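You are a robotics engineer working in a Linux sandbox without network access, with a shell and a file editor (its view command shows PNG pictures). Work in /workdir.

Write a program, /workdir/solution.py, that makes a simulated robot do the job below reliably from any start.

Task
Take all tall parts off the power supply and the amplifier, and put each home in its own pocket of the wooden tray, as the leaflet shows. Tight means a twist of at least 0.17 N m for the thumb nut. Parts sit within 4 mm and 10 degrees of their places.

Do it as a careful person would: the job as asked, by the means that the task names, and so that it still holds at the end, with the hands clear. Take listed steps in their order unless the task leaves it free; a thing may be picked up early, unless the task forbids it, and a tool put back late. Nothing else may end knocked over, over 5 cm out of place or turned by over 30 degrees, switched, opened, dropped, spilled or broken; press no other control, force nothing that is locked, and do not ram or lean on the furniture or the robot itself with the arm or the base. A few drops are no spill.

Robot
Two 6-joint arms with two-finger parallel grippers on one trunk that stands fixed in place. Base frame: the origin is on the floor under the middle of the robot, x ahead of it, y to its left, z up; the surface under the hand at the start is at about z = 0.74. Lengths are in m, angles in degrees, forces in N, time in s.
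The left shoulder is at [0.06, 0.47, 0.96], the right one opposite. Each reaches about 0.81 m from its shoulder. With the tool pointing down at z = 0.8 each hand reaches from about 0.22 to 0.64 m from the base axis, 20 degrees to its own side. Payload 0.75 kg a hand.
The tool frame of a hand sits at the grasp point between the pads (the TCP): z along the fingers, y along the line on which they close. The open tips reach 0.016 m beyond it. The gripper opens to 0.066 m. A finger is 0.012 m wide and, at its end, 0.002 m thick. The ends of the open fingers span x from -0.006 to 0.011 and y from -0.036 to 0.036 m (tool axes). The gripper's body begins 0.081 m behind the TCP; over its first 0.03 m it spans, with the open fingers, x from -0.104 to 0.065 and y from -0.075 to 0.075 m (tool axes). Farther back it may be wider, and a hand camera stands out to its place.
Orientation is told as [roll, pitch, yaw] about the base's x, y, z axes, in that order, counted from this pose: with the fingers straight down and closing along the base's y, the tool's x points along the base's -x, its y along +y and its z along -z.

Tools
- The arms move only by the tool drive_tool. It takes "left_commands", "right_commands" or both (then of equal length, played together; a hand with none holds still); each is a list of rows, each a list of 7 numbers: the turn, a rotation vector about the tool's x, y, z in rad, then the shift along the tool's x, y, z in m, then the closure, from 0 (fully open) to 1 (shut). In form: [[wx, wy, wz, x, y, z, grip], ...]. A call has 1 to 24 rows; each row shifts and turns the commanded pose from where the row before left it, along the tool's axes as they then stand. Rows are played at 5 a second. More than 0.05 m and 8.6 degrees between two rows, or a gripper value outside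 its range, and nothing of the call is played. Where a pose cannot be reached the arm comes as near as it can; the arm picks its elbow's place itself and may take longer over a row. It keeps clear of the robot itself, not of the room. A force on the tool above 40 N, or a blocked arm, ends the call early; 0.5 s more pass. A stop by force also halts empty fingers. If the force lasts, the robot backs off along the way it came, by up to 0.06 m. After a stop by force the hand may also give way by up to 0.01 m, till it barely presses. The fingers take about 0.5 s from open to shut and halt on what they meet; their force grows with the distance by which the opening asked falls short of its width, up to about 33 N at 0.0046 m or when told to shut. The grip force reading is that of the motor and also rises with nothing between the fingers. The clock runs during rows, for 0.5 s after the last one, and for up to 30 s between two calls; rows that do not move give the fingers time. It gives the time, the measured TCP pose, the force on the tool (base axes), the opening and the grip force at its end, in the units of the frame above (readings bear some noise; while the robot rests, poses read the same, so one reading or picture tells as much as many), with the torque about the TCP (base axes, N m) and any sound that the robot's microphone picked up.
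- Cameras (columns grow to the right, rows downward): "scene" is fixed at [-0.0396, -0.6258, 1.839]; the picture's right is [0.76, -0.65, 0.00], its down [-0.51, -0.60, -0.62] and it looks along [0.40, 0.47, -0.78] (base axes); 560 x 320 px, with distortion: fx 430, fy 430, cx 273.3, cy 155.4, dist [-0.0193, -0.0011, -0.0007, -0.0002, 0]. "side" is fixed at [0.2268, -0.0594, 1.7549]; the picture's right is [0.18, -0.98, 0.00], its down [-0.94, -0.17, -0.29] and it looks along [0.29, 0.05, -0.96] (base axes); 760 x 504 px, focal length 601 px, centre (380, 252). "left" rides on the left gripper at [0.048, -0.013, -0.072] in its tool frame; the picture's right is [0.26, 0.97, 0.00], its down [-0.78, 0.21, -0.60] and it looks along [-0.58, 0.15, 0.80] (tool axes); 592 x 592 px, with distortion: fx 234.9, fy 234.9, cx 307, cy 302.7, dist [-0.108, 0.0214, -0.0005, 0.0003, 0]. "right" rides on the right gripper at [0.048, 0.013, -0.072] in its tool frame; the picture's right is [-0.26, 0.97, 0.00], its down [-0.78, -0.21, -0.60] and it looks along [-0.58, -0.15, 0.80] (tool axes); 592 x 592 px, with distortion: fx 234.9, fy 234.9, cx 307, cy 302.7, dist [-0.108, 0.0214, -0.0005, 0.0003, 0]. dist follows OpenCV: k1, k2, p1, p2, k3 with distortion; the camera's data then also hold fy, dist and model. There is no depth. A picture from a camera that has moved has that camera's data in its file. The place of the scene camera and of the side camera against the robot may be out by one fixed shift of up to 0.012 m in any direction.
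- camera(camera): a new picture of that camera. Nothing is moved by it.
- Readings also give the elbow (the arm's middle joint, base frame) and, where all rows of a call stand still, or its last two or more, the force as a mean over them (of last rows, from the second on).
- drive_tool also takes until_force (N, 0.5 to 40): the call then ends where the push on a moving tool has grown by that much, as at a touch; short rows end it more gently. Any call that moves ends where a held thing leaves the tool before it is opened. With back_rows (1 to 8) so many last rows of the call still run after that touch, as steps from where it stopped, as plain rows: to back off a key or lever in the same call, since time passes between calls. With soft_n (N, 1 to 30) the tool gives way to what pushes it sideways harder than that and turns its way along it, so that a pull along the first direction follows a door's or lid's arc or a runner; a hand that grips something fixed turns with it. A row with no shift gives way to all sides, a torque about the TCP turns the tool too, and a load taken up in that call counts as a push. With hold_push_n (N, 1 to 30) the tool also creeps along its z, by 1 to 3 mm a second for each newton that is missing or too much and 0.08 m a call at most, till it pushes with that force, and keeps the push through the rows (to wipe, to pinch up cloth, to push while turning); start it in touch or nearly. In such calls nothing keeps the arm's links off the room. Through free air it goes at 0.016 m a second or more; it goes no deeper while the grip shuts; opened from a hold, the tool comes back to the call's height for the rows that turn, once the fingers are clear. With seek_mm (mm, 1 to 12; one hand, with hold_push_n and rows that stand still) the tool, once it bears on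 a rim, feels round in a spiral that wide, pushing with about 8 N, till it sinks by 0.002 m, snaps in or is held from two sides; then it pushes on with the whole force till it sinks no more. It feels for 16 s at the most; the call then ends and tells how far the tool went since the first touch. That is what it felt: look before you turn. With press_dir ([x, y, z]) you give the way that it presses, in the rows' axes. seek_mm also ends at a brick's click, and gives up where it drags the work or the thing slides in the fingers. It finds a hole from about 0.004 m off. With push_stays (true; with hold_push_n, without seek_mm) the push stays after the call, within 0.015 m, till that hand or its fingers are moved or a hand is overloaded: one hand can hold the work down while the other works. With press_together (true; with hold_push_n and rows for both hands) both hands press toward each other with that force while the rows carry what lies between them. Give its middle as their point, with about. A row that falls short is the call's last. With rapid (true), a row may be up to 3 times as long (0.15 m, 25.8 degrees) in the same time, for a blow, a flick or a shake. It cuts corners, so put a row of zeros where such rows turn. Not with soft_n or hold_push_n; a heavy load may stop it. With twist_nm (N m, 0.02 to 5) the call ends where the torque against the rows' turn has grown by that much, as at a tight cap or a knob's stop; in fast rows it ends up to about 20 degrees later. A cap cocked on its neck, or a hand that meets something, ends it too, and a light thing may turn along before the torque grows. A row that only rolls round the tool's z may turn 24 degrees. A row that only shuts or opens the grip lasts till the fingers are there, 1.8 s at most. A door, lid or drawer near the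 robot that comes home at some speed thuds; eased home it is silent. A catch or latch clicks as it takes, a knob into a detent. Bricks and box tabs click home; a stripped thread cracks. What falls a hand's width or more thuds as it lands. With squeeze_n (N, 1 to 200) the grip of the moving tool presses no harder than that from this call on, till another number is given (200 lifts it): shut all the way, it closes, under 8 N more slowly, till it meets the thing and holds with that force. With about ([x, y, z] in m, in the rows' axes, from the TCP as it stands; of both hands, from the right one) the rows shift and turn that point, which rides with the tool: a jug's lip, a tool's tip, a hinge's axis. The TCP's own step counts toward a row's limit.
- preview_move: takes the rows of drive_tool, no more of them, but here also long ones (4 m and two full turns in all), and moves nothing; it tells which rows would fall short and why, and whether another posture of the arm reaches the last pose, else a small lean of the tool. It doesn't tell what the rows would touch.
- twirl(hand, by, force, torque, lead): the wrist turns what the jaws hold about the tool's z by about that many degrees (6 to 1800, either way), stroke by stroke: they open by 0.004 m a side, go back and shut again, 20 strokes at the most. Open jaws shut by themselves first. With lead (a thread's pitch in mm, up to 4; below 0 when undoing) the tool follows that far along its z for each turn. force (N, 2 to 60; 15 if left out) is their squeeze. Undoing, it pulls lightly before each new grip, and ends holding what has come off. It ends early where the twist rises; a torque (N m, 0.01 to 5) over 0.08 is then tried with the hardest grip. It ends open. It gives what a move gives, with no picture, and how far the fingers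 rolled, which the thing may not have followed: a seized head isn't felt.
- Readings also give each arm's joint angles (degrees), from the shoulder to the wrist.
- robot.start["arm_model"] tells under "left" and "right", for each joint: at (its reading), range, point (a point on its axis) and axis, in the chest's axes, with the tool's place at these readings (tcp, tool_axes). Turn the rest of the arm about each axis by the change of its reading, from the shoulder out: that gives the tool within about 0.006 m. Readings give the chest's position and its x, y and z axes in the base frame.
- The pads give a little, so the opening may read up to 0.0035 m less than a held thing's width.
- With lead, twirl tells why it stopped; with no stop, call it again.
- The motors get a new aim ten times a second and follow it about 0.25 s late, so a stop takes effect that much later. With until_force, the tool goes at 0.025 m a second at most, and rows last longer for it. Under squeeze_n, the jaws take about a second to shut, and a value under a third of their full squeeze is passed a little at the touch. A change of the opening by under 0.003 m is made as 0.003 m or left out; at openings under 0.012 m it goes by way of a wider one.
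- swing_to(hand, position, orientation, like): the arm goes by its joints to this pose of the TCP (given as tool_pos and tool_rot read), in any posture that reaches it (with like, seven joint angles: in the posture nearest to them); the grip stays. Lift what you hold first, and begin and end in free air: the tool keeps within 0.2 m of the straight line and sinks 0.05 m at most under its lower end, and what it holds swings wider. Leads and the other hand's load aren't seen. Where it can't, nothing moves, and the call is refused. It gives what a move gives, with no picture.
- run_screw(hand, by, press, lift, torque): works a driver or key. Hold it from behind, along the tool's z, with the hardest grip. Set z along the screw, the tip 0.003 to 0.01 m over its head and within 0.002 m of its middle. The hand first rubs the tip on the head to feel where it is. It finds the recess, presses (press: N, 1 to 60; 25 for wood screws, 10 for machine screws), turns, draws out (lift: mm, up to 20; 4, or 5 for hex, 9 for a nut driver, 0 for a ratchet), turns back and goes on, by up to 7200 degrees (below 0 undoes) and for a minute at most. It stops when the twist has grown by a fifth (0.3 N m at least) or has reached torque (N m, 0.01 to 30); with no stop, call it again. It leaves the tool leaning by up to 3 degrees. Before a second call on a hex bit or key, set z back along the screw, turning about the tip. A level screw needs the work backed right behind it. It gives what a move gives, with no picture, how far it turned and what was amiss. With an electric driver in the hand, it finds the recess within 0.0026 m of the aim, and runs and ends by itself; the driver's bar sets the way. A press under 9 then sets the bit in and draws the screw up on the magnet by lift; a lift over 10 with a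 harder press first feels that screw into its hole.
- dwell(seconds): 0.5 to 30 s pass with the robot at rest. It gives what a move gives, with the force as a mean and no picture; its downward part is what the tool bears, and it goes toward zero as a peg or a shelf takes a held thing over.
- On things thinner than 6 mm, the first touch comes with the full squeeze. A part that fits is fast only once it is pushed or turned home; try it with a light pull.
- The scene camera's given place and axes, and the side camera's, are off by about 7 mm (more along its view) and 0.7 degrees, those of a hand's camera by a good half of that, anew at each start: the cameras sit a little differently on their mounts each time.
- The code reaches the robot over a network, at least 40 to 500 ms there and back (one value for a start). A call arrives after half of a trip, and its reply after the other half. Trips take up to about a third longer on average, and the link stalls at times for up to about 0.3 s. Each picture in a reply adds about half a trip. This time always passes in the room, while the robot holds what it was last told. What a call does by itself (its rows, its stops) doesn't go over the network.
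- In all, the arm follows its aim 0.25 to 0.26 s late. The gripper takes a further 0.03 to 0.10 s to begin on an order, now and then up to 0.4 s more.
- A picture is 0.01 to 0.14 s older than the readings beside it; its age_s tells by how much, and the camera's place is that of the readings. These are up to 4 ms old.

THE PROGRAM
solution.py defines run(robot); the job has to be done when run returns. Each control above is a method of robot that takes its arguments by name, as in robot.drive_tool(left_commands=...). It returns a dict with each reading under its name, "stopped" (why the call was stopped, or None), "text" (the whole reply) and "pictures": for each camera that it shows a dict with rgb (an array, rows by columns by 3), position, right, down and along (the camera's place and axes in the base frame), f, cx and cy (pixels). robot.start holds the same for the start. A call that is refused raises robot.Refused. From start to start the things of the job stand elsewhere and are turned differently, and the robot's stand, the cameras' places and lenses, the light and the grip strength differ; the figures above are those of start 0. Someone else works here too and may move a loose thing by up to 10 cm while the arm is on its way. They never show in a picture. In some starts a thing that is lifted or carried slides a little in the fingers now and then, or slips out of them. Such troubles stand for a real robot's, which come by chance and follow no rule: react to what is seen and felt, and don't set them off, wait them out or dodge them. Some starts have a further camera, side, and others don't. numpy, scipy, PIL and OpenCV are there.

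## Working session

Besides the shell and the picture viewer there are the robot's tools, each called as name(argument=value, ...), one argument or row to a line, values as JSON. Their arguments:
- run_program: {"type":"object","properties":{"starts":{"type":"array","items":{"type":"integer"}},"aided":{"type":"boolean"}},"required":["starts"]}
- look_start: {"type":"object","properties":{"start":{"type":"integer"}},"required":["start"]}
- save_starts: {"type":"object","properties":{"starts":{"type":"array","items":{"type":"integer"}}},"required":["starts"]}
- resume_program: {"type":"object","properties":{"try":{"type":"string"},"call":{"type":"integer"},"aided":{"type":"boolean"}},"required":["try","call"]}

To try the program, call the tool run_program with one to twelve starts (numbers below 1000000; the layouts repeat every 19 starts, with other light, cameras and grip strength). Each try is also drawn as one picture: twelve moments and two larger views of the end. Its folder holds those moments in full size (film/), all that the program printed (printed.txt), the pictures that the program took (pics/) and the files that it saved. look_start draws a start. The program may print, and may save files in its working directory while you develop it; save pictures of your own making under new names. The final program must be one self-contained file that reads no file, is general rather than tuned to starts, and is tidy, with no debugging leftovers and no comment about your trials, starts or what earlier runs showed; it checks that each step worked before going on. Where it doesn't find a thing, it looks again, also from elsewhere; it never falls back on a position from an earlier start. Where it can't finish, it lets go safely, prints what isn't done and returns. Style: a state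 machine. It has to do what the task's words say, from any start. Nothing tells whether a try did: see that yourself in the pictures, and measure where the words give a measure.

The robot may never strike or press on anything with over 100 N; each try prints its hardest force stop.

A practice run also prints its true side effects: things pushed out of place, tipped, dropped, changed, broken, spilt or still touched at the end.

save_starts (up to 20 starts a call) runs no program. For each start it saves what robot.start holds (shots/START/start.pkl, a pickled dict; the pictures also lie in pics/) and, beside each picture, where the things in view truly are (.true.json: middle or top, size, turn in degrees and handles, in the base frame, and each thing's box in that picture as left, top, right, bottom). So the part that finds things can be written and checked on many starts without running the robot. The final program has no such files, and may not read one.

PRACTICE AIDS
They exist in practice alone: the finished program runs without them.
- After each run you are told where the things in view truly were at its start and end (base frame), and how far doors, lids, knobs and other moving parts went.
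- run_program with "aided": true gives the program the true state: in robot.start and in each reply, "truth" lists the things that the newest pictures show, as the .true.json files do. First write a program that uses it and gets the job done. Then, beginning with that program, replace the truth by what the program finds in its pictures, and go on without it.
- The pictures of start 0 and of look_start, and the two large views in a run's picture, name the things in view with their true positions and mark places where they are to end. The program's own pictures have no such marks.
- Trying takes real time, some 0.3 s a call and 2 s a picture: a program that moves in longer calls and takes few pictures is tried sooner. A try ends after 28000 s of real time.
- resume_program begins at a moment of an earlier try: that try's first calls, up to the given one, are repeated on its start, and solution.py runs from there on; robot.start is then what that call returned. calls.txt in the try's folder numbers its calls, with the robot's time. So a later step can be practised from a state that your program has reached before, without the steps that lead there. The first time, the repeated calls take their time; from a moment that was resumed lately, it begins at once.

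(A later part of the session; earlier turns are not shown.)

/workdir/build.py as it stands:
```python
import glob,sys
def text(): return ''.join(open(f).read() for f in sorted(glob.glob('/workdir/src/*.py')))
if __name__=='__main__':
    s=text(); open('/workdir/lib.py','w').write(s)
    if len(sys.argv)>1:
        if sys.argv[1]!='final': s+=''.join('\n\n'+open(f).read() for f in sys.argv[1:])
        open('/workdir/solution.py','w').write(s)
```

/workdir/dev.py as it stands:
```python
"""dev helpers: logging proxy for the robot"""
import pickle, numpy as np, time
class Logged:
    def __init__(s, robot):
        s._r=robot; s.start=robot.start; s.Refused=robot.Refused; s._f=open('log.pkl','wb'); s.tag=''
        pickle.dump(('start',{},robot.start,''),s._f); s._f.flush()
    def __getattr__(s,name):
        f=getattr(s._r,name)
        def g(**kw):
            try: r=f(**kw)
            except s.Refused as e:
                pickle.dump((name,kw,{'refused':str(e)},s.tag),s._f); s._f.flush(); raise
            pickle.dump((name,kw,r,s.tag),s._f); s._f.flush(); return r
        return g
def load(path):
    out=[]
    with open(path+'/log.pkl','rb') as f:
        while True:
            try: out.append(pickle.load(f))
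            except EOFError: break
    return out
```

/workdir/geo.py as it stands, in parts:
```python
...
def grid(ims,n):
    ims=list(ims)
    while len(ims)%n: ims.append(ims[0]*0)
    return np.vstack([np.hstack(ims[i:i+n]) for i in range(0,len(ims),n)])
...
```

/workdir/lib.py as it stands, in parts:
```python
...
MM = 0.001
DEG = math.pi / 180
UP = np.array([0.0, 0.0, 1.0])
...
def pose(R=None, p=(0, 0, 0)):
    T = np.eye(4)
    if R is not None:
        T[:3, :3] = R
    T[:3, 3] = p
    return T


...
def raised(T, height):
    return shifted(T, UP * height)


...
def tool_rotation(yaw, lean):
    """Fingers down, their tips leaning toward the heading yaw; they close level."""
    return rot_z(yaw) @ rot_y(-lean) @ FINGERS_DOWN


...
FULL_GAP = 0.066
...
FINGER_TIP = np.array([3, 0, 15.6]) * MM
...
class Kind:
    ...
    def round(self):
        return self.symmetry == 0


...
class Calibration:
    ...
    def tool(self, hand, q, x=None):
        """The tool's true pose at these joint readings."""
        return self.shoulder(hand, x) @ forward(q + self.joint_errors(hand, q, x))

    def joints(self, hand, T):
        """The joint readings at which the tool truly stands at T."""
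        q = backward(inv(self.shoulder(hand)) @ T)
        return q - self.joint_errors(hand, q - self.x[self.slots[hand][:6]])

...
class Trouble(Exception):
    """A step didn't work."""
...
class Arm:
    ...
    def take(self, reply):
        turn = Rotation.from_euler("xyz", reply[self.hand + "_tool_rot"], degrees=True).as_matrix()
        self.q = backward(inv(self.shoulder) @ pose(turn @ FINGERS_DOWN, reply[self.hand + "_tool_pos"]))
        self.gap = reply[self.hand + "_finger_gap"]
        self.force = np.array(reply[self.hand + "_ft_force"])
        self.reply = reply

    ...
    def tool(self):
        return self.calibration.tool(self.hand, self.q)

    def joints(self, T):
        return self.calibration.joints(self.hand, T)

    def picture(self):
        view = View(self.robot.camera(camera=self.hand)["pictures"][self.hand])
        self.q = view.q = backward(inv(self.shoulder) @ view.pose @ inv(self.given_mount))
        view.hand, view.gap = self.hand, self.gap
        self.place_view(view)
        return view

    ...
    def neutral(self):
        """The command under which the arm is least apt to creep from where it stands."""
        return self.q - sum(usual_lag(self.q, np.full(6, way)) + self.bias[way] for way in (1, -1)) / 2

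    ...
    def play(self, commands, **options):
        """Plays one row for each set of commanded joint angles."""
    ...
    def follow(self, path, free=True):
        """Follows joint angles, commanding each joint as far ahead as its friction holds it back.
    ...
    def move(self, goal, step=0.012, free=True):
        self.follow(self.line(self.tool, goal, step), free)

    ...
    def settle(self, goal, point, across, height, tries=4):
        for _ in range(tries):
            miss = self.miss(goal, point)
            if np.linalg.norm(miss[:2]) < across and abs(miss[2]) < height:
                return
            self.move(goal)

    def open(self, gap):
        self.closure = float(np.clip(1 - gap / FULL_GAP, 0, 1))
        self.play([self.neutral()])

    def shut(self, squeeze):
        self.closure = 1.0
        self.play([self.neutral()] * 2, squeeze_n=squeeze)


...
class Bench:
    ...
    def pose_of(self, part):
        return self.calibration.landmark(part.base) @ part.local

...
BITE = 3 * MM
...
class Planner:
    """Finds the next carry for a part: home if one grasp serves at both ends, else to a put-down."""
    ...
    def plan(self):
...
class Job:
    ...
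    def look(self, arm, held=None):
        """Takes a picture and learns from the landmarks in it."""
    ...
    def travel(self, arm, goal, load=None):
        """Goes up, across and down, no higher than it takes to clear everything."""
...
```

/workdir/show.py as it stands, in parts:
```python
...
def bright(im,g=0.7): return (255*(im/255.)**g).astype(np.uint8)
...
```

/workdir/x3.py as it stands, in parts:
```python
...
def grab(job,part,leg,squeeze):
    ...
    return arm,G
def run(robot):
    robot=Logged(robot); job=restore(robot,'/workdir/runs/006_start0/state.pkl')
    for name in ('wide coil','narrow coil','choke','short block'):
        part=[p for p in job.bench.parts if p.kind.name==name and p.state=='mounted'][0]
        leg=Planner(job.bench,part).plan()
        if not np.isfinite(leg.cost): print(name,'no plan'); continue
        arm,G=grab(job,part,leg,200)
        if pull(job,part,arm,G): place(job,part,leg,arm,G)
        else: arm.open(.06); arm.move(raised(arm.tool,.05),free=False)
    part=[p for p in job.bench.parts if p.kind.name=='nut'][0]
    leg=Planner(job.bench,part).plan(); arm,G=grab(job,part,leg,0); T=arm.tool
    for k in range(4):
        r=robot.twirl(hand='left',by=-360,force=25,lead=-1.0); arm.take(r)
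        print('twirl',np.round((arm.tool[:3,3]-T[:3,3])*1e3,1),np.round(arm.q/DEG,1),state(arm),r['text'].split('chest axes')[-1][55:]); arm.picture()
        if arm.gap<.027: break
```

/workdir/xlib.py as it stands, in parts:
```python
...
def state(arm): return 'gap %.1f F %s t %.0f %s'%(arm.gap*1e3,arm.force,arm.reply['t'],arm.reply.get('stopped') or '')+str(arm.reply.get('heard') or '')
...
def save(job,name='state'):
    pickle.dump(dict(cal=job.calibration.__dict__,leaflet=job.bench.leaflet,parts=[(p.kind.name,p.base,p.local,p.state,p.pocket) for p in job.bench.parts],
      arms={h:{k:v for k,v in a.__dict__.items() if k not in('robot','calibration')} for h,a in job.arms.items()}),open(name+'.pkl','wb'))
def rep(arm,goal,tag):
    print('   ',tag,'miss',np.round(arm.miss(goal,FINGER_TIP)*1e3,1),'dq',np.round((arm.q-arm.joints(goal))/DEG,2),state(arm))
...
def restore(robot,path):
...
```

View /workdir/runs/008_start0/film.png

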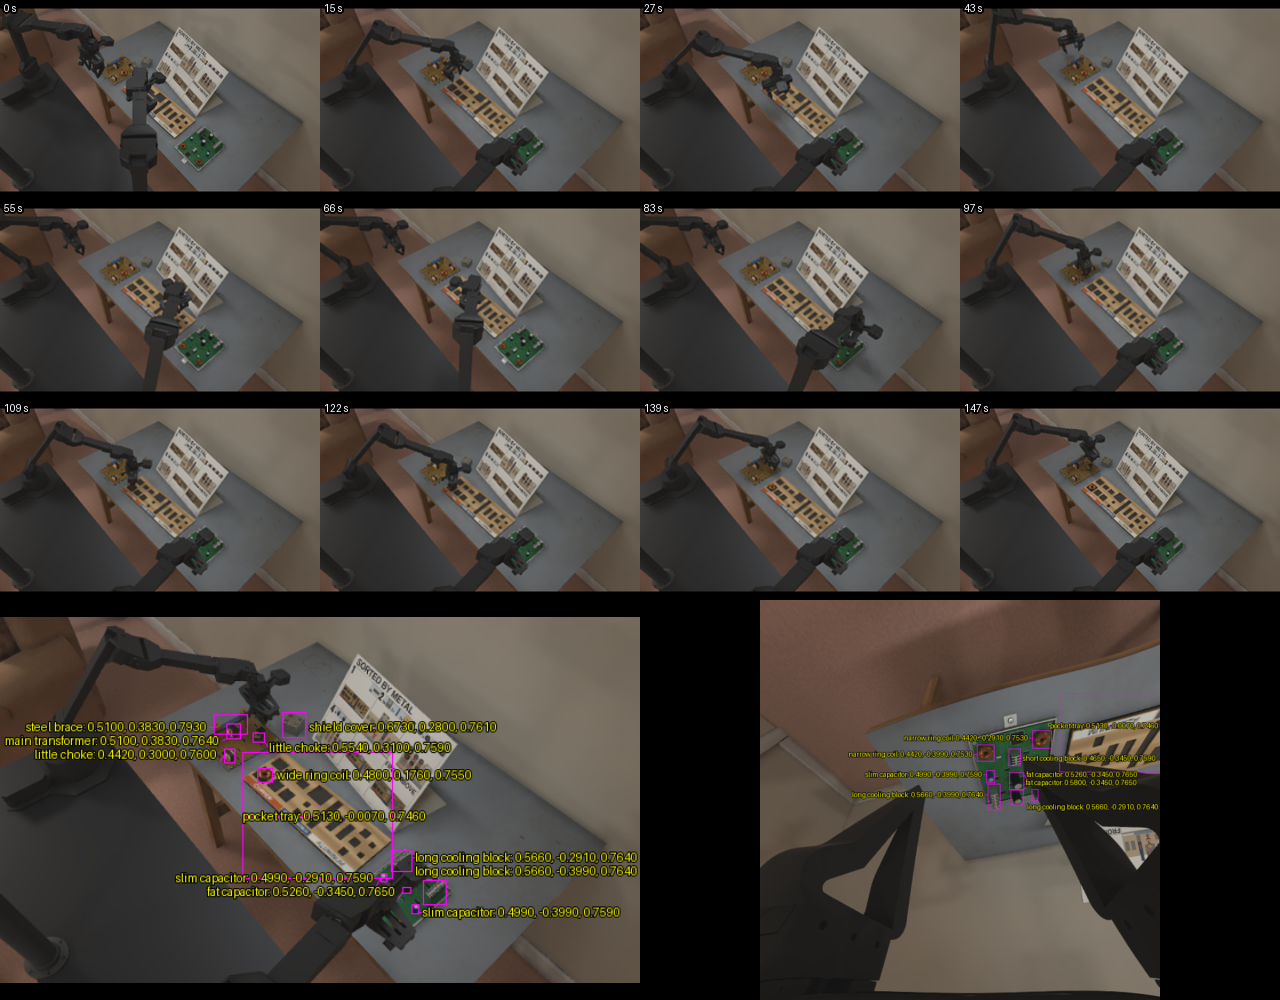

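```bash
cd /workdir && cat > t.py <<'E'
import cv2,numpy as np,geo,glob
from show import bright
fs=sorted(glob.glob('runs/008_start0/pics/*.png'))
ims=[bright(cv2.resize(cv2.imread(f)[:,:,::-1][190:430,190:430],None,fx=1.7,fy=1.7,interpolation=cv2.INTER_CUBIC)) for f in fs]
geo.save('a',geo.grid(ims,3))
from dev import load
L=load('runs/008_start0')
print(L[-1][2]['text'])
print(L[-1][1])
E
python3 t.py; cat runs/007_start0/printed.txt | tail -20; grep -n "wide" -A12 runs/006_start0/printed.txt | tail -30
```

```text
t: 146.9
left_tool_pos: [0.5782, 0.2994, 0.8206]
left_tool_rot: [2.3, -9.4, -2.4]
left_ft_force: [-2.0, -0.3, 0.2]
left_mean force: [1.22, -0.29, -5.95]
left_torque: [0.08, 0.01, 0.03]
left_finger_gap: 0.0
left_grip_force: 26.4
left_joint angles: [20.1, 41.9, 0.0, 73.0, -6.0, 57.1, 20.7]
left_elbow: [0.2902, 0.386, 1.1439]
right_tool_pos: [0.3268, -0.4196, 0.9579]
right_tool_rot: [0.4, -14.4, 0.2]
right_ft_force: [-1.3, -0.9, -1.0]
right_mean force: [1.65, -0.1, -0.51]
right_torque: [0.1, -0.13, -0.01]
right_finger_gap: 0.0659
right_grip_force: 0.0
right_joint angles: [12.7, -21.9, 0.0, 133.2, -3.3, 54.6, 13.9]
right_elbow: [0.005, -0.4821, 1.261]
left joints allow a turn about the tool's z of: [190.0, -150.0]
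chest position: [-0.0001, -0.0, 0.9601]
chest axes: [[1.0, 0.0, 0.0], [0.0, 1.0, 0.0], [0.0, 0.0, 1.0]]
stopped in row 6 (left hand): the held thing left the tool; the commanded pose is now the measured one
{'left_commands': [[-0.0018861882650888576, 0.005908677081382544, 0.0004627525705225152, 0.0016446114112081411, 0.0002850752750914731, 0.002380052246093306, 1.0], [0.002401008672842999, -0.001097890142978138, -0.0045838733313340405, -0.002007487553743914, 1.8611553646047385e-05, -0.010612195838255178, 1.0], [0.002396699106263813, -0.001109721732766771, 0.006323577404801715, -0.0020222770627696396, -1.578396225515588e-05, -0.01061164878699114, 1.0], [0.0023926052342039816, -0.0011187842784559617, -0.004330215289746421, -0.0020355988441840833, -2.788174177772995e-05, -0.010610019435186968, 1.0], [0.0, 0.0, 0.0, 0.0, 0.0, 0.0, 1.0], [0.0, 0.0, 0.0, 0.0, 0.0, 0.0, 1.0]]}
  mean [-0.3 -0.   0.1] sd [1.1 1.2 1.1] max [3.3 2.3 2.9]
  mean [-0.1  0.2 -0.5] sd [1.  0.6 0.9] max [1.5 1.4 2.6]
  mean [ 0.1 -0.4 -0.3] sd [0.8 0.7 0.9] max [1.5 1.7 2. ]
  mean [0.1 0.  0.3] sd [0.4 0.3 0.6] max [0.7 0.8 1.2]
  mean [-0.5  0.1 -0.6] sd [0.4 0.4 0.5] max [1.2 1.1 1.7]
  mean [-0.   0.   0.3] sd [1.  0.3 0.8] max [1.9 0.5 1.9]
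C bias [ 0.11 -0.13  0.27 -0.17  0.11 -0.06] [ 0.08 -0.12  0.2  -0.16  0.39  0.02]
  mean [-0.6  0.1  0.7] sd [0.8 1.2 1.1] max [2.4 2.2 2.7]
  mean [ 0.  -0.4  0. ] sd [0.6 0.8 0.8] max [1.1 1.4 1.4]
  mean [-0.5  0.   0.2] sd [0.7 0.8 0.6] max [1.4 1.2 0.9]
  mean [-0.4  0.1 -0.5] sd [0.8 0.8 0.6] max [1.6 2.3 1.2]
  mean [-0.2  0.  -0.3] sd [0.8 0.8 0.6] max [1.4 2.2 1. ]
  mean [-0.5  0.  -0.7] sd [1.1 0.6 1. ] max [2.1 1.2 2. ]
D bias [ 0.12 -0.21  0.42 -0.24  0.24  0.1 ] [-0.   -0.22  0.03 -0.33  0.1  -0.01]
  mean [ 0.1 -0.5  0.6] sd [1.  1.1 1. ] max [2.1 2.6 2.2]
  mean [ 0.1 -0.1 -0.6] sd [0.6 0.9 1.4] max [1.3 1.5 2.2]
  mean [ 0.6 -0.1  0.1] sd [1.2 0.8 1.2] max [2.1 1.3 2.3]
  mean [ 0.1 -0.  -0.2] sd [0.7 0.7 1. ] max [1.7 1.2 1.4]
  mean [-0.4 -0.  -0.8] sd [0.7 0.6 0.9] max [1.3 1.1 2.1]
  mean [-0.2  0.2  0.4] sd [0.5 0.7 0.6] max [1.1 1.4 1.2]
105:wide coil left lean 0 cost 0.0 (-186, -26.3, 49.2, 49.2)
106-    over miss [ 1.5  0.7 -2.5] dq [ 0.08  0.42 -0.24  0.15 -0.22 -0.14] gap 55.1 F [-13.2   4.9   1. ] t 213 None
107-   mark tray 0.79 58 [-0.3  1.  -0.3  0.1  0.   0.1]
108-   mark supply 0.69 159 [-0.   0.6  0.1  0.1  0.  -0.1]
109-    +15 miss [-0.7  0.4 -0.9] dq [ 0.02 -0.06  0.32 -0.02 -0.3   0.27] gap 55.1 F [ 3.9 -1.1  3.8] t 215 None
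110-    at miss [ 1.3 -1.8  1.8] dq [-0.11 -0.17 -0.08 -0.08 -0.18 -0.16] gap 55.1 F [-11.4   5.7   3.9] t 216 None
111-    settled miss [-0.4  0.6 -1.9] dq [-0.05  0.17  0.12  0.26 -0.22  0.4 ] gap 55.1 F [ 0.8 -0.4  2.1] t 221 None
112-    shut miss [-1.7  1.3 -2.3] dq [-0.05  0.28 -0.03  0.33  0.32  0.39] gap 43.2 F [-6.   2.7  4. ] t 223 None
113-    lift miss [-0.4  0.2 -4.1] dq [-0.08  0.53 -0.08  0.24 -0.24 -0.17] gap 43.2 F [  6.1  -0.8 -13.2] t 225 None
114-    lift miss [-1.2  0.2 -9.6] dq [-0.01  1.14 -0.02 -0.02 -0.72 -0.15] gap 43.2 F [ 13.3  -5.5 -18. ] t 226 None
115-    lift miss [ -4.8   1.2 -13.3] dq [ 0.02  1.52  0.11 -0.23 -0.26  0.34] gap 43.2 F [  6.1  -2.4 -17.9] t 228 None
116-Traceback (most recent call last):
117-  File "<frozen runpy>", line 203, in _run_module_as_main
```

View /workdir/v/a.png

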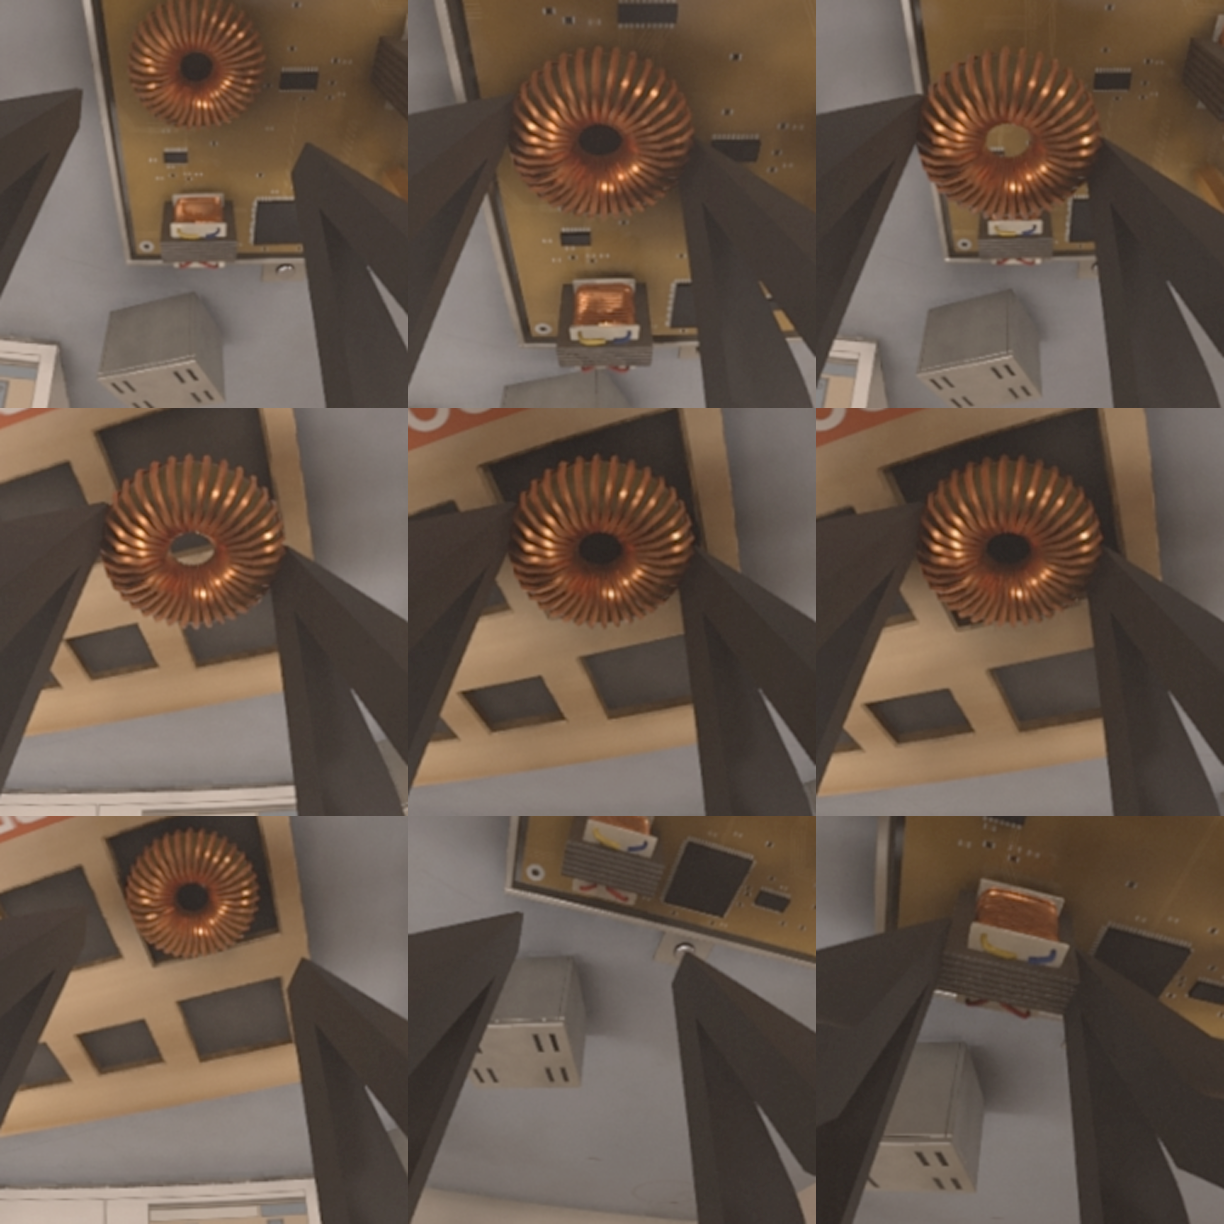

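```bash
cd /workdir && python3 - <<'E'
s=open('x3.py').read()
s=s[:s.index('def run(robot)')]
s+='''def run(robot):
    robot=Logged(robot); job=restore(robot,'/workdir/runs/006_start0/state.pkl')
    part=[p for p in job.bench.parts if p.kind.name=='nut'][0]
    leg=Planner(job.bench,part).plan(); print(leg.cost,leg.goal[:3,3]); arm,G=grab(job,part,leg,0); T=arm.tool
    for k in range(6):
        r=robot.twirl(hand='left',by=-360,force=25,lead=-1.0); arm.take(r)
        print('twirl',np.round((arm.tool[:3,3]-T[:3,3])*1e3,1),np.round(arm.q/DEG,1),state(arm),r['text'].split('chest axes')[-1][55:]); arm.picture()
        if arm.gap<.027: break
'''
open('x4.py','w').write(s)
E
python3 build.py xlib.py x4.py
```

```text
(no output)
```

resume_program(
  try="006_start0",
  call=42,
)

```text
start 0: the program ran to its end; ended at 267 s after 13 calls; force stops 0; side effects: ps nut1 is still touched; picture: runs/009_start0/film.png
truly, at the start (base frame, m): pocket tray middle [0.513, -0.007, 0.746], turned -88.0 degrees; main transformer middle [0.51, 0.383, 0.764], turned -90.0 degrees; little choke middle [0.578, 0.3, 0.76], turned -90.0 degrees; little choke middle [0.442, 0.3, 0.76], turned -90.0 degrees; wide ring coil middle [0.51, 0.3, 0.755], turned -90.0 degrees; narrow ring coil middle [0.442, -0.291, 0.753], turned -90.0 degrees; narrow ring coil middle [0.442, -0.399, 0.753], turned -90.0 degrees; long cooling block middle [0.566, -0.291, 0.764], turned -90.0 degrees; long cooling block middle [0.566, -0.399, 0.764], turned -90.0 degrees; short cooling block middle [0.465, -0.345, 0.759], turned -90.0 degrees; fat capacitor middle [0.58, -0.345, 0.765], turned -90.0 degrees; fat capacitor middle [0.526, -0.345, 0.765], turned -90.0 degrees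; slim capacitor middle [0.499, -0.291, 0.759], turned -90.0 degrees; slim capacitor middle [0.499, -0.399, 0.759], turned -90.0 degrees; shield cover middle [0.673, 0.28, 0.761], turned 110.0 degrees; steel brace middle [0.51, 0.383, 0.793], turned -90.0 degrees
truly, at the end (base frame, m): pocket tray middle [0.513, -0.007, 0.746], turned -88.0 degrees; main transformer middle [0.51, 0.383, 0.764], turned -90.0 degrees; little choke middle [0.578, 0.3, 0.76], turned -90.0 degrees; little choke middle [0.442, 0.3, 0.76], turned -90.0 degrees; wide ring coil middle [0.51, 0.3, 0.755], turned -90.0 degrees; narrow ring coil middle [0.442, -0.291, 0.753], turned -90.0 degrees; narrow ring coil middle [0.442, -0.399, 0.753], turned -90.0 degrees; long cooling block middle [0.566, -0.291, 0.764], turned -90.0 degrees; long cooling block middle [0.566, -0.399, 0.764], turned -90.0 degrees; short cooling block middle [0.465, -0.345, 0.759], turned -90.0 degrees; fat capacitor middle [0.58, -0.345, 0.765], turned -90.0 degrees; fat capacitor middle [0.526, -0.345, 0.765], turned -90.0 degrees; slim capacitor middle [0.499, -0.291, 0.759], turned -90.0 degrees; slim capacitor middle [0.499, -0.399, 0.759], turned -90.0 degrees; shield cover middle [0.673, 0.28, 0.761], turned 110.0 degrees; steel brace middle [0.51, 0.383, 0.793], turned -90.0 degrees
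3.282382998318111 [0.39401439 0.06681851 0.74      ]
nut left lean 0 cost 3.3 None
    at miss [-1.3  0.4 -0.1] dq [-0.02 -0.2   0.4   0.11 -0.13  0.03] gap 34.9 F [ 4.1 -0.2  3.3] t 99 
twirl [-1.2  1.4  3.4] [-10.6  41.   72.7   2.1  68.9 -81.3] gap 36.4 F [ 7.3 -1.3  0.8] t 166  ingers rolled: -360.0
strokes: 7
twirl [-0.6 -0.3  3.9] [ -10.9   41.4   71.8    2.5   69.8 -151.4] gap 56.9 F [ 3.7 -1.7  0.5] t 238  ingers rolled: -261.0
strokes: 6
twirl [-0.9  1.4  2.8] [ -10.6   41.3   72.2    2.1   69.3 -151. ] gap 23.0 F [11.4 -0.9  2.7] t 267 the arm has no room for the strokes 1.0]]
fingers rolled: -53.0
strokes: 3
stopped: the arm has no room for the strokes
```

```bash
cd /workdir && cat > t.py <<'E'
import cv2,numpy as np,geo,glob,sys
from show import bright
run=sys.argv[1]
fs=sorted(glob.glob(run+'/pics/*.png'))
ims=[bright(cv2.resize(cv2.imread(f)[:,:,::-1][170:450,170:450],None,fx=1.4,fy=1.4,interpolation=cv2.INTER_CUBIC)) for f in fs]
geo.save('a',geo.grid(ims,3))
from dev import load
L=load(run)
for c,kw,r,t in L:
    if c=='twirl': print(kw); print('\n'.join(l for l in r['text'].split('\n') if not l.startswith(('right','chest'))))
E
python3 t.py runs/009_start0; ls runs/009_start0
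```

```text
{'hand': 'left', 'by': -360, 'force': 25, 'lead': -1.0}
t: 166.2
left_tool_pos: [0.5604, 0.3835, 0.8275]
left_tool_rot: [2.8, -1.5, 69.9]
left_ft_force: [7.3, -1.3, 0.8]
left_mean force: [6.33, -1.7, 0.68]
left_torque: [0.13, 0.22, 0.02]
left_finger_gap: 0.0364
left_grip_force: 0.1
left_joint angles: [10.6, 41.1, 0.0, 72.6, -2.0, 68.9, 81.2]
left_elbow: [0.298, 0.426, 1.147]
fingers rolled: -360.0
strokes: 7
{'hand': 'left', 'by': -360, 'force': 25, 'lead': -1.0}
t: 238.2
left_tool_pos: [0.5611, 0.3818, 0.828]
left_tool_rot: [-0.6, -3.7, 139.6]
left_ft_force: [3.7, -1.7, 0.5]
left_mean force: [1.16, -0.43, -0.08]
left_torque: [0.07, 0.2, -0.02]
left_finger_gap: 0.0569
left_grip_force: 0.0
left_joint angles: [10.9, 41.4, 0.0, 71.8, -2.4, 69.7, 151.3]
left_elbow: [0.299, 0.424, 1.146]
fingers rolled: -261.0
strokes: 6
{'hand': 'left', 'by': -360, 'force': 25, 'lead': -1.0}
t: 266.9
left_tool_pos: [0.5607, 0.3835, 0.8269]
left_tool_rot: [-0.3, -3.4, 139.7]
left_ft_force: [11.4, -0.9, 2.7]
left_torque: [-0.03, 0.3, -0.01]
left_finger_gap: 0.023
left_grip_force: 22.2
left_joint angles: [10.6, 41.3, 0.0, 72.2, -2.1, 69.2, 151.0]
left_elbow: [0.2991, 0.425, 1.1461]
fingers rolled: -53.0
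strokes: 3
stopped: the arm has no room for the strokes
calls.txt
film
film.png
log.pkl
pics
printed.txt
solution.py
```

View /workdir/v/a.png

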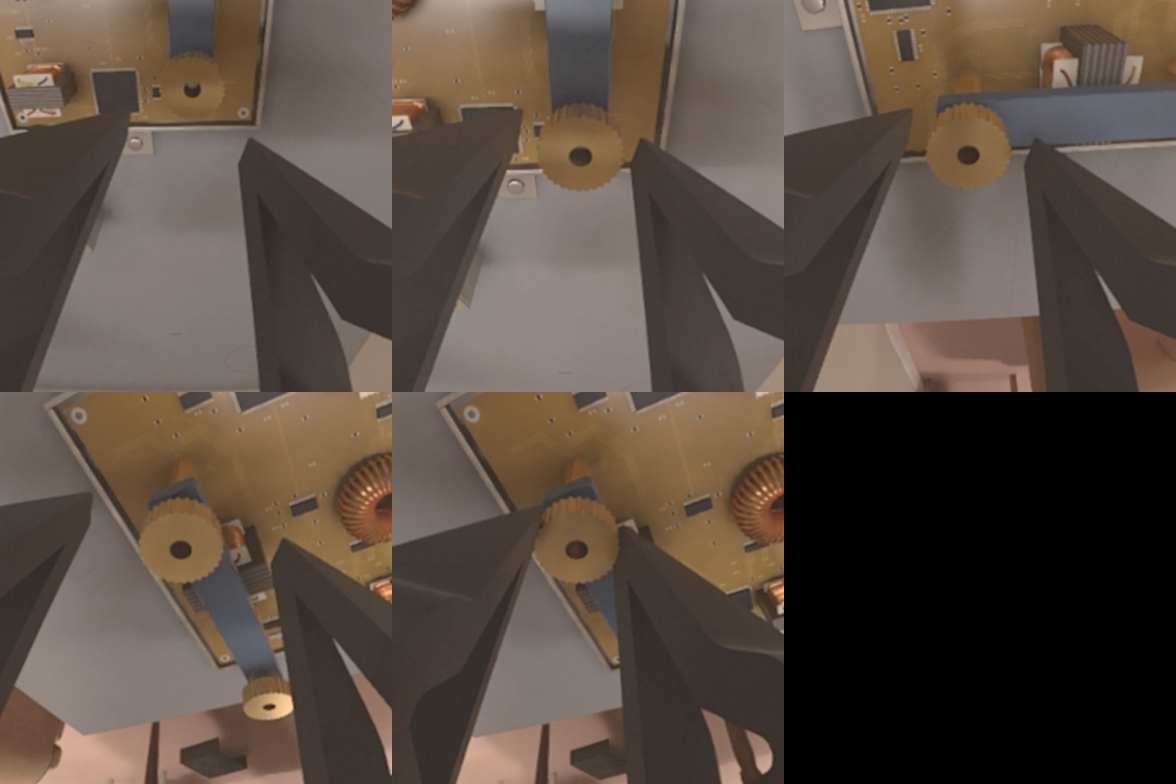

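```bash
cd /workdir && python3 - <<'E'
s=open('x3.py').read()
s=s[:s.index('def run(robot)')]
s+='''def spin(arm,angle):
    n=math.ceil(abs(angle)/(23*DEG))
    r=arm.robot.drive_tool(**{arm.hand+'_commands':[[0,0,angle/n,0,0,0,arm.closure]]*n+[[0]*6+[arm.closure]]*2}); arm.take(r)
    arm.command=arm.command+np.r_[0,0,0,0,0,angle]; arm.way[5]=np.sign(angle)
    if r['stopped']: raise Trouble(r['stopped'])
def run(robot):
    robot=Logged(robot); job=restore(robot,'/workdir/runs/006_start0/state.pkl')
    part=[p for p in job.bench.parts if p.kind.name=='nut'][0]
    leg=Planner(job.bench,part).plan(); arm,G=grab(job,part,leg,0); T=arm.tool
    for k in range(12):
        spin(arm,150*DEG-arm.q[5]); print('back',np.round((arm.tool[:3,3]-T[:3,3])*1e3,1),np.round(arm.q/DEG,1))
        arm.shut(25); print('shut',np.round((arm.tool[:3,3]-T[:3,3])*1e3,1),state(arm))
        spin(arm,-300*DEG); print('spun',np.round((arm.tool[:3,3]-T[:3,3])*1e3,1),np.round(arm.q/DEG,1),state(arm),arm.reply['left_torque'])
        A=arm.tool; c=arm.command.copy()
        arm.move(raised(A,.006),free=False); print('pull',np.round((arm.tool[:3,3]-A[:3,3])*1e3,1),state(arm)); 
        if arm.tool[2,3]-A[2,3]>.004: 
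            arm.move(raised(A,.012),free=False); print('pull',np.round((arm.tool[:3,3]-A[:3,3])*1e3,1),state(arm))
            if arm.tool[2,3]-A[2,3]>.009: break
        arm.play([arm.neutral()]); arm.open(.033); arm.picture()
    arm.picture(); arm.move(raised(arm.tool,.03)); arm.picture(); print(state(arm))
'''
open('x5.py','w').write(s)
E
python3 build.py xlib.py x5.py
```

```text
(no output)
```

resume_program(
  try="006_start0",
  call=42,
)

```text
start 0: the program crashed; ended at 102 s after 8 calls; force stops 0; side effects: ps nut1 is still touched; picture: runs/010_start0/film.png
truly, at the start (base frame, m): pocket tray middle [0.513, -0.007, 0.746], turned -88.0 degrees; main transformer middle [0.51, 0.383, 0.764], turned -90.0 degrees; little choke middle [0.578, 0.3, 0.76], turned -90.0 degrees; little choke middle [0.442, 0.3, 0.76], turned -90.0 degrees; wide ring coil middle [0.51, 0.3, 0.755], turned -90.0 degrees; narrow ring coil middle [0.442, -0.291, 0.753], turned -90.0 degrees; narrow ring coil middle [0.442, -0.399, 0.753], turned -90.0 degrees; long cooling block middle [0.566, -0.291, 0.764], turned -90.0 degrees; long cooling block middle [0.566, -0.399, 0.764], turned -90.0 degrees; short cooling block middle [0.465, -0.345, 0.759], turned -90.0 degrees; fat capacitor middle [0.58, -0.345, 0.765], turned -90.0 degrees; fat capacitor middle [0.526, -0.345, 0.765], turned -90.0 degrees; slim capacitor middle [0.499, -0.291, 0.759], turned -90.0 degrees; slim capacitor middle [0.499, -0.399, 0.759], turned -90.0 degrees; shield cover middle [0.673, 0.28, 0.761], turned 110.0 degrees; steel brace middle [0.51, 0.383, 0.793], turned -90.0 degrees
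truly, at the end (base frame, m): pocket tray middle [0.513, -0.007, 0.746], turned -88.0 degrees; main transformer middle [0.51, 0.383, 0.764], turned -90.0 degrees; little choke middle [0.578, 0.3, 0.76], turned -90.0 degrees; little choke middle [0.442, 0.3, 0.76], turned -90.0 degrees; wide ring coil middle [0.51, 0.3, 0.755], turned -90.0 degrees; narrow ring coil middle [0.442, -0.291, 0.753], turned -90.0 degrees; narrow ring coil middle [0.442, -0.399, 0.753], turned -90.0 degrees; long cooling block middle [0.566, -0.291, 0.764], turned -90.0 degrees; long cooling block middle [0.566, -0.399, 0.764], turned -90.0 degrees; short cooling block middle [0.465, -0.345, 0.759], turned -90.0 degrees; fat capacitor middle [0.58, -0.345, 0.765], turned -90.0 degrees; fat capacitor middle [0.526, -0.345, 0.765], turned -90.0 degrees; slim capacitor middle [0.499, -0.291, 0.759], turned -90.0 degrees; slim capacitor middle [0.499, -0.399, 0.759], turned -90.0 degrees; shield cover middle [0.673, 0.28, 0.761], turned 110.0 degrees; steel brace middle [0.51, 0.383, 0.793], turned -90.0 degrees
nut left lean 0 cost 3.3 None
    at miss [ 0.7 -0.4 -0.7] dq [-0.02  0.05  0.05 -0.03 -0.32  0.08] gap 34.9 F [3.9 0.  4.3] t 96 
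back [-1.1  0.2 -3.1] [-10.7  41.4  73.3   2.   66.7 150.2]
shut [-1.4  2.9 -3.8] gap 23.0 F [-5.9  1.9  0.4] t 100 
Traceback (most recent call last):
  File "solution.py", line 1500, in run
    spin(arm,-300*DEG); print('spun',np.round((arm.tool[:3,3]-T[:3,3])*1e3,1),np.round(arm.q/DEG,1),state(arm),arm.reply['left_torque'])
    ~~~~^^^^^^^^^^^^^^
  File "solution.py", line 1492, in spin
    if r['stopped']: raise Trouble(r['stopped'])
                     ^^^^^^^^^^^^^^^^^^^^^^^^^^^
<run_path>.Trouble: stopped in row 5 (left hand): the held thing left the tool; the commanded pose is now the measured one
```

```bash
cd /workdir && cat > t2.py <<'E'
import sys
from dev import load
L=load(sys.argv[1])
for c,kw,r,t in L[-int(sys.argv[2]):]:
    print(c,str(kw)[:200]); print('\n'.join(l for l in r.get('text','').split('\n') if not l.startswith(('right','chest','left_elbow'))))
E
python3 t2.py runs/010_start0 3; python3 t.py runs/010_start0; ls runs/010_start0/film
```

```text
drive_tool {'left_commands': [[0, 0, np.float64(0.36031799086169897), 0, 0, 0, np.float64(0.4696969696969697)], [0, 0, np.float64(0.36031799086169897), 0, 0, 0, np.float64(0.4696969696969697)], [0, 0, np.float64
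t: 98.9
left_tool_pos: [0.5627, 0.3813, 0.8203]
left_tool_rot: [-2.3, -0.4, -161.7]
left_ft_force: [2.8, -0.1, 2.4]
left_mean force: [2.75, -0.63, 2.63]
left_torque: [0.05, 0.23, 0.04]
left_finger_gap: 0.0349
left_grip_force: 0.1
left_joint angles: [10.7, 41.4, 0.0, 73.4, -2.1, 66.6, -150.1]
left joints allow a turn about the tool's z of: [20.0, -320.0]
drive_tool {'left_commands': [[-0.011245108372431848, 0.023482532257516234, -0.0016617584612210953, 0.004652707538387868, 0.0018848290354015473, -0.011086304578318149, 1.0], [0.0, 0.0, 0.0, 0.0, 0.0, 0.0, 1.0]],
t: 100.1
left_tool_pos: [0.5624, 0.384, 0.8197]
left_tool_rot: [-2.6, -0.4, -161.5]
left_ft_force: [-5.9, 1.9, 0.4]
left_torque: [-0.04, -0.29, -0.04]
left_finger_gap: 0.023
left_grip_force: 22.0
left_joint angles: [10.5, 41.4, 0.0, 73.4, -2.3, 66.8, -150.1]
left joints allow a turn about the tool's z of: [20.0, -320.0]
drive_tool {'left_commands': [[0, 0, -0.37399912542735636, 0, 0, 0, 1.0], [0, 0, -0.37399912542735636, 0, 0, 0, 1.0], [0, 0, -0.37399912542735636, 0, 0, 0, 1.0], [0, 0, -0.37399912542735636, 0, 0, 0, 1.0], [0, 0
t: 102.0
left_tool_pos: [0.558, 0.4004, 0.821]
left_tool_rot: [-1.9, 4.5, -75.6]
left_ft_force: [-0.2, 0.6, 3.3]
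left_torque: [-0.04, 0.28, 0.0]
left_finger_gap: 0.0011
left_grip_force: 1.5
left_joint angles: [9.3, 41.3, 0.0, 73.5, -3.7, 68.8, -64.8]
left joints allow a turn about the tool's z of: [110.0, -240.0]
stopped in row 5 (left hand): the held thing left the tool; the commanded pose is now the measured one
00_84s.png
01_84s.png
02_91s.png
03_91s.png
04_91s.png
05_91s.png
06_99s.png
07_99s.png
08_99s.png
09_99s.png
10_102s.png
11_102s.png
```

View /workdir/runs/010_start0/film.png

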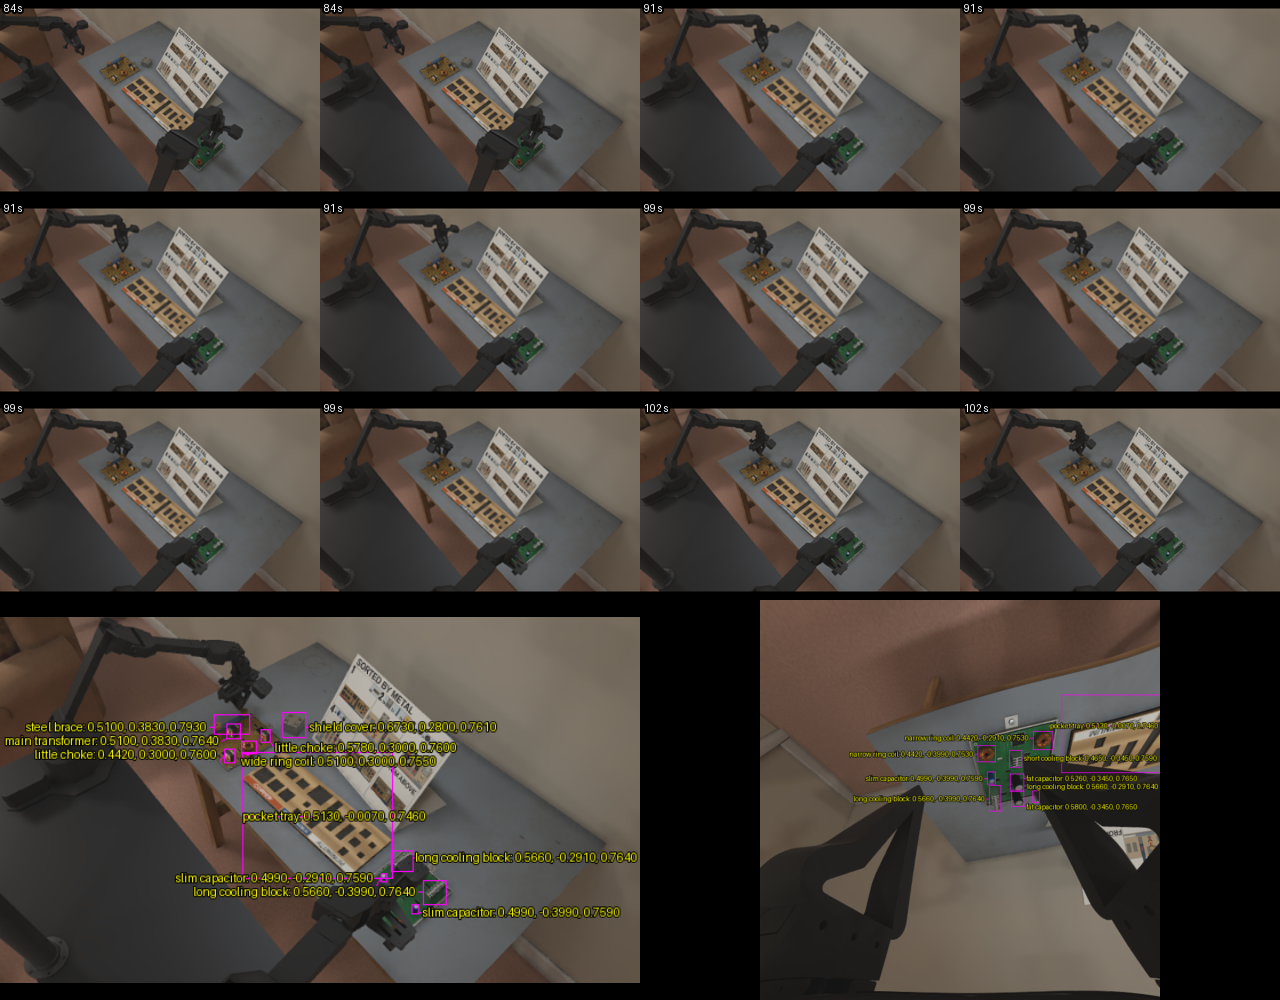

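```bash
cd /workdir && python3 - <<'E'
s=open('x3.py').read()
s=s[:s.index('def run(robot)')]
s+='''def run(robot):
    robot=Logged(robot); job=restore(robot,'/workdir/runs/006_start0/state.pkl')
    part=[p for p in job.bench.parts if p.kind.name=='nut'][0]
    arm=job.arms['left']; N=job.bench.pose_of(part); T=N
    def at(spin):
        R=tool_rotation(0,0); A=pose(R,N[:3,3]+UP*.013-R@(FINGER_TIP-UP*BITE)); h=arm.joints(A)[5]-spin*DEG
        R=tool_rotation(h,0); return pose(R,N[:3,3]+UP*.013-R@(FINGER_TIP-UP*BITE))
    def arc(a,b): return [arm.joints(at(s)) for s in np.linspace(a,b,38)[1:]]
    print(np.round(arm.joints(at(150))/DEG,1))
    arm.closure=1-.034/FULL_GAP
    job.travel(arm,raised(at(150),.04)); job.look(arm); arm.move(raised(at(150),.012)); 
    for k in range(12):
        arm.move(at(150),.006); arm.settle(at(150),FINGER_TIP,1.2*MM,1.2*MM,2); rep(arm,at(150),'at')
        arm.shut(200); rep(arm,at(150),'shut'); arm.picture()
        arm.follow(arc(150,-150),free=False); rep(arm,at(-150),'spun'); 
        A=arm.tool
        arm.move(raised(A,.008),free=False); print('pull',np.round((arm.tool[:3,3]-A[:3,3])*1e3,1),state(arm)); 
        if arm.tool[2,3]-A[2,3]>.004: 
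            arm.move(raised(A,.014),free=False); print('pull',np.round((arm.tool[:3,3]-A[:3,3])*1e3,1),state(arm))
            if arm.tool[2,3]-A[2,3]>.010: break
        arm.play([arm.neutral()]); arm.open(.036); arm.follow(arc(-150,150),free=False)
    arm.picture(); arm.move(raised(arm.tool,.03)); arm.picture(); print(state(arm))
'''
open('x5.py','w').write(s)
E
python3 build.py xlib.py x5.py
```

```text
(no output)
```

resume_program(
  try="006_start0",
  call=42,
)

```text
start 0: the program ran to its end; ended at 324 s after 95 calls; force stops 0; side effects: ps nut1 is still touched; picture: runs/011_start0/film.png
truly, at the start (base frame, m): pocket tray middle [0.513, -0.007, 0.746], turned -88.0 degrees; main transformer middle [0.51, 0.383, 0.764], turned -90.0 degrees; little choke middle [0.578, 0.3, 0.76], turned -90.0 degrees; little choke middle [0.442, 0.3, 0.76], turned -90.0 degrees; wide ring coil middle [0.51, 0.3, 0.755], turned -90.0 degrees; narrow ring coil middle [0.442, -0.291, 0.753], turned -90.0 degrees; narrow ring coil middle [0.442, -0.399, 0.753], turned -90.0 degrees; long cooling block middle [0.566, -0.291, 0.764], turned -90.0 degrees; long cooling block middle [0.566, -0.399, 0.764], turned -90.0 degrees; short cooling block middle [0.465, -0.345, 0.759], turned -90.0 degrees; fat capacitor middle [0.58, -0.345, 0.765], turned -90.0 degrees; fat capacitor middle [0.526, -0.345, 0.765], turned -90.0 degrees; slim capacitor middle [0.499, -0.291, 0.759], turned -90.0 degrees; slim capacitor middle [0.499, -0.399, 0.759], turned -90.0 degrees; shield cover middle [0.673, 0.28, 0.761], turned 110.0 degrees; steel brace middle [0.51, 0.383, 0.793], turned -90.0 degrees
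truly, at the end (base frame, m): pocket tray middle [0.513, -0.007, 0.746], turned -88.0 degrees; main transformer middle [0.51, 0.383, 0.764], turned -90.0 degrees; little choke middle [0.578, 0.3, 0.76], turned -90.0 degrees; little choke middle [0.442, 0.3, 0.76], turned -90.0 degrees; wide ring coil middle [0.51, 0.3, 0.755], turned -90.0 degrees; narrow ring coil middle [0.442, -0.291, 0.753], turned -90.0 degrees; narrow ring coil middle [0.442, -0.399, 0.753], turned -90.0 degrees; long cooling block middle [0.566, -0.291, 0.764], turned -90.0 degrees; long cooling block middle [0.566, -0.399, 0.764], turned -90.0 degrees; short cooling block middle [0.465, -0.345, 0.759], turned -90.0 degrees; fat capacitor middle [0.58, -0.345, 0.765], turned -90.0 degrees; fat capacitor middle [0.526, -0.345, 0.765], turned -90.0 degrees; slim capacitor middle [0.499, -0.291, 0.759], turned -90.0 degrees; slim capacitor middle [0.499, -0.399, 0.759], turned -90.0 degrees; shield cover middle [0.673, 0.28, 0.761], turned 110.0 degrees; steel brace middle [0.51, 0.383, 0.793], turned -90.0 degrees
 3.  -1.3  3.1] dq [-0.05 -0.39  0.08 -0.09 -0.69 -0.29] gap 23.0 F [17.7 -3.  -2.2] t 143 
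pull [-0.2 -0.1  1.2] gap 23.0 F [  0.7   1.  -18.7] t 144 
    at miss [ 0.5 -0.1  0.2] dq [ 0.    0.06 -0.16 -0.02  0.08 -0.07] gap 36.0 F [16.  -3.9 -4.3] t 160 
    shut miss [-0.2  0.5 -0.2] dq [ 0.   -0.08  0.19  0.13 -0.16 -0.15] gap 23.0 F [-1.8  1.4  1.1] t 161 
    spun miss [-0.1  1.2  0.6] dq [ 0.02 -0.14  0.14  0.27 -0.04 -0.35] gap 23.0 F [12.4 -1.2  0.3] t 172 
pull [-0.3 -0.2  0.3] gap 23.0 F [ -1.4   0.6 -17.1] t 173 
    at miss [-0.1 -0.5 -0.4] dq [-0.09  0.06 -0.03  0.08  0.   -0.01] gap 36.0 F [ 6.3 -1.5 -4.9] t 189 
    shut miss [-0.2  0.7 -0.4] dq [ 0.06  0.06 -0.03  0.03  0.08  0.16] gap 23.0 F [-4.8  2.4 -0.6] t 190 
    spun miss [-0.   1.4  0.1] dq [ 0.08 -0.05  0.08  0.18 -0.03 -0.06] gap 23.0 F [10.  -1.5 -1.7] t 200 
pull [-0.5 -0.4  1.4] gap 23.0 F [ -1.7   0.9 -19.2] t 202 
    at miss [1.5 0.9 1.5] dq [ 0.04 -0.05 -0.21  0.25  0.03  0.25] gap 36.0 F [11.6 -2.2 -3.2] t 219 
    shut miss [1.5 1.1 1.7] dq [ 0.02 -0.04 -0.28  0.34  0.14  0.09] gap 23.0 F [-3.8  1.   0. ] t 220 
    spun miss [1.3 0.1 2. ] dq [ 0.07 -0.23  0.02 -0.1  -0.21 -0.25] gap 23.0 F [13.3 -0.4  0.9] t 231 
pull [-0.4 -0.1  0.9] gap 23.0 F [ -5.    3.2 -19.4] t 233 
    at miss [ 0.7 -0.8 -1.1] dq [-0.04  0.06  0.13 -0.09 -0.48  0.09] gap 36.0 F [-3.   0.7 -5.4] t 247 
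    shut miss [ 1.   1.  -1.1] dq [ 0.13  0.08  0.07  0.   -0.4   0.03] gap 23.0 F [ 4.8 -0.7  7.2] t 248 
    spun miss [ 0.9  0.7 -0.3] dq [ 0.05 -0.05  0.15  0.11 -0.4  -0.18] gap 23.0 F [12.7 -1.5 -0.8] t 258 
pull [-0.8  0.1  1.3] gap 23.0 F [ -1.   -0.2 -17.1] t 260 
    at miss [ 2.1 -0.5  1. ] dq [ 0.    0.05 -0.29 -0.04 -0.14  0.12] gap 36.0 F [13.7 -2.2 -2.4] t 277 
    shut miss [1.7 1.3 0.9] dq [ 0.18  0.02 -0.23 -0.   -0.03  0.19] gap 23.0 F [-0.2  0.   3.9] t 278 
    spun miss [1.1 0.4 1.3] dq [ 0.03 -0.28  0.25  0.09 -0.48 -0.49] gap 23.0 F [14.6 -1.5 -1. ] t 289 
pull [-0.3 -0.2  0.4] gap 23.0 F [ -2.2   2.  -19.9] t 290 
    at miss [ 0.7  0.1 -0.7] dq [-0.02  0.14 -0.12  0.13 -0.08 -0.07] gap 36.0 F [11.1 -2.1 -4.8] t 306 
    shut miss [ 0.7  1.2 -0.6] dq [ 0.07  0.05  0.04  0.18 -0.22 -0.31] gap 23.0 F [ 1.2 -0.8  4.4] t 307 
    spun miss [ 0.8  0.6 -0.5] dq [ 0.1  -0.07  0.23 -0.04 -0.49 -0.36] gap 23.0 F [11.7 -2.  -1.1] t 318 
pull [ 0.6 -1.2  5.7] gap 23.0 F [-1.5  0.5 -7.2] t 319 
pull [ 1.3 -0.1 11.1] gap 23.0 F [-1.6  0.8 -6.7] t 321 
gap 23.0 F [ 5.  -0.6 -6.1] t 323
```

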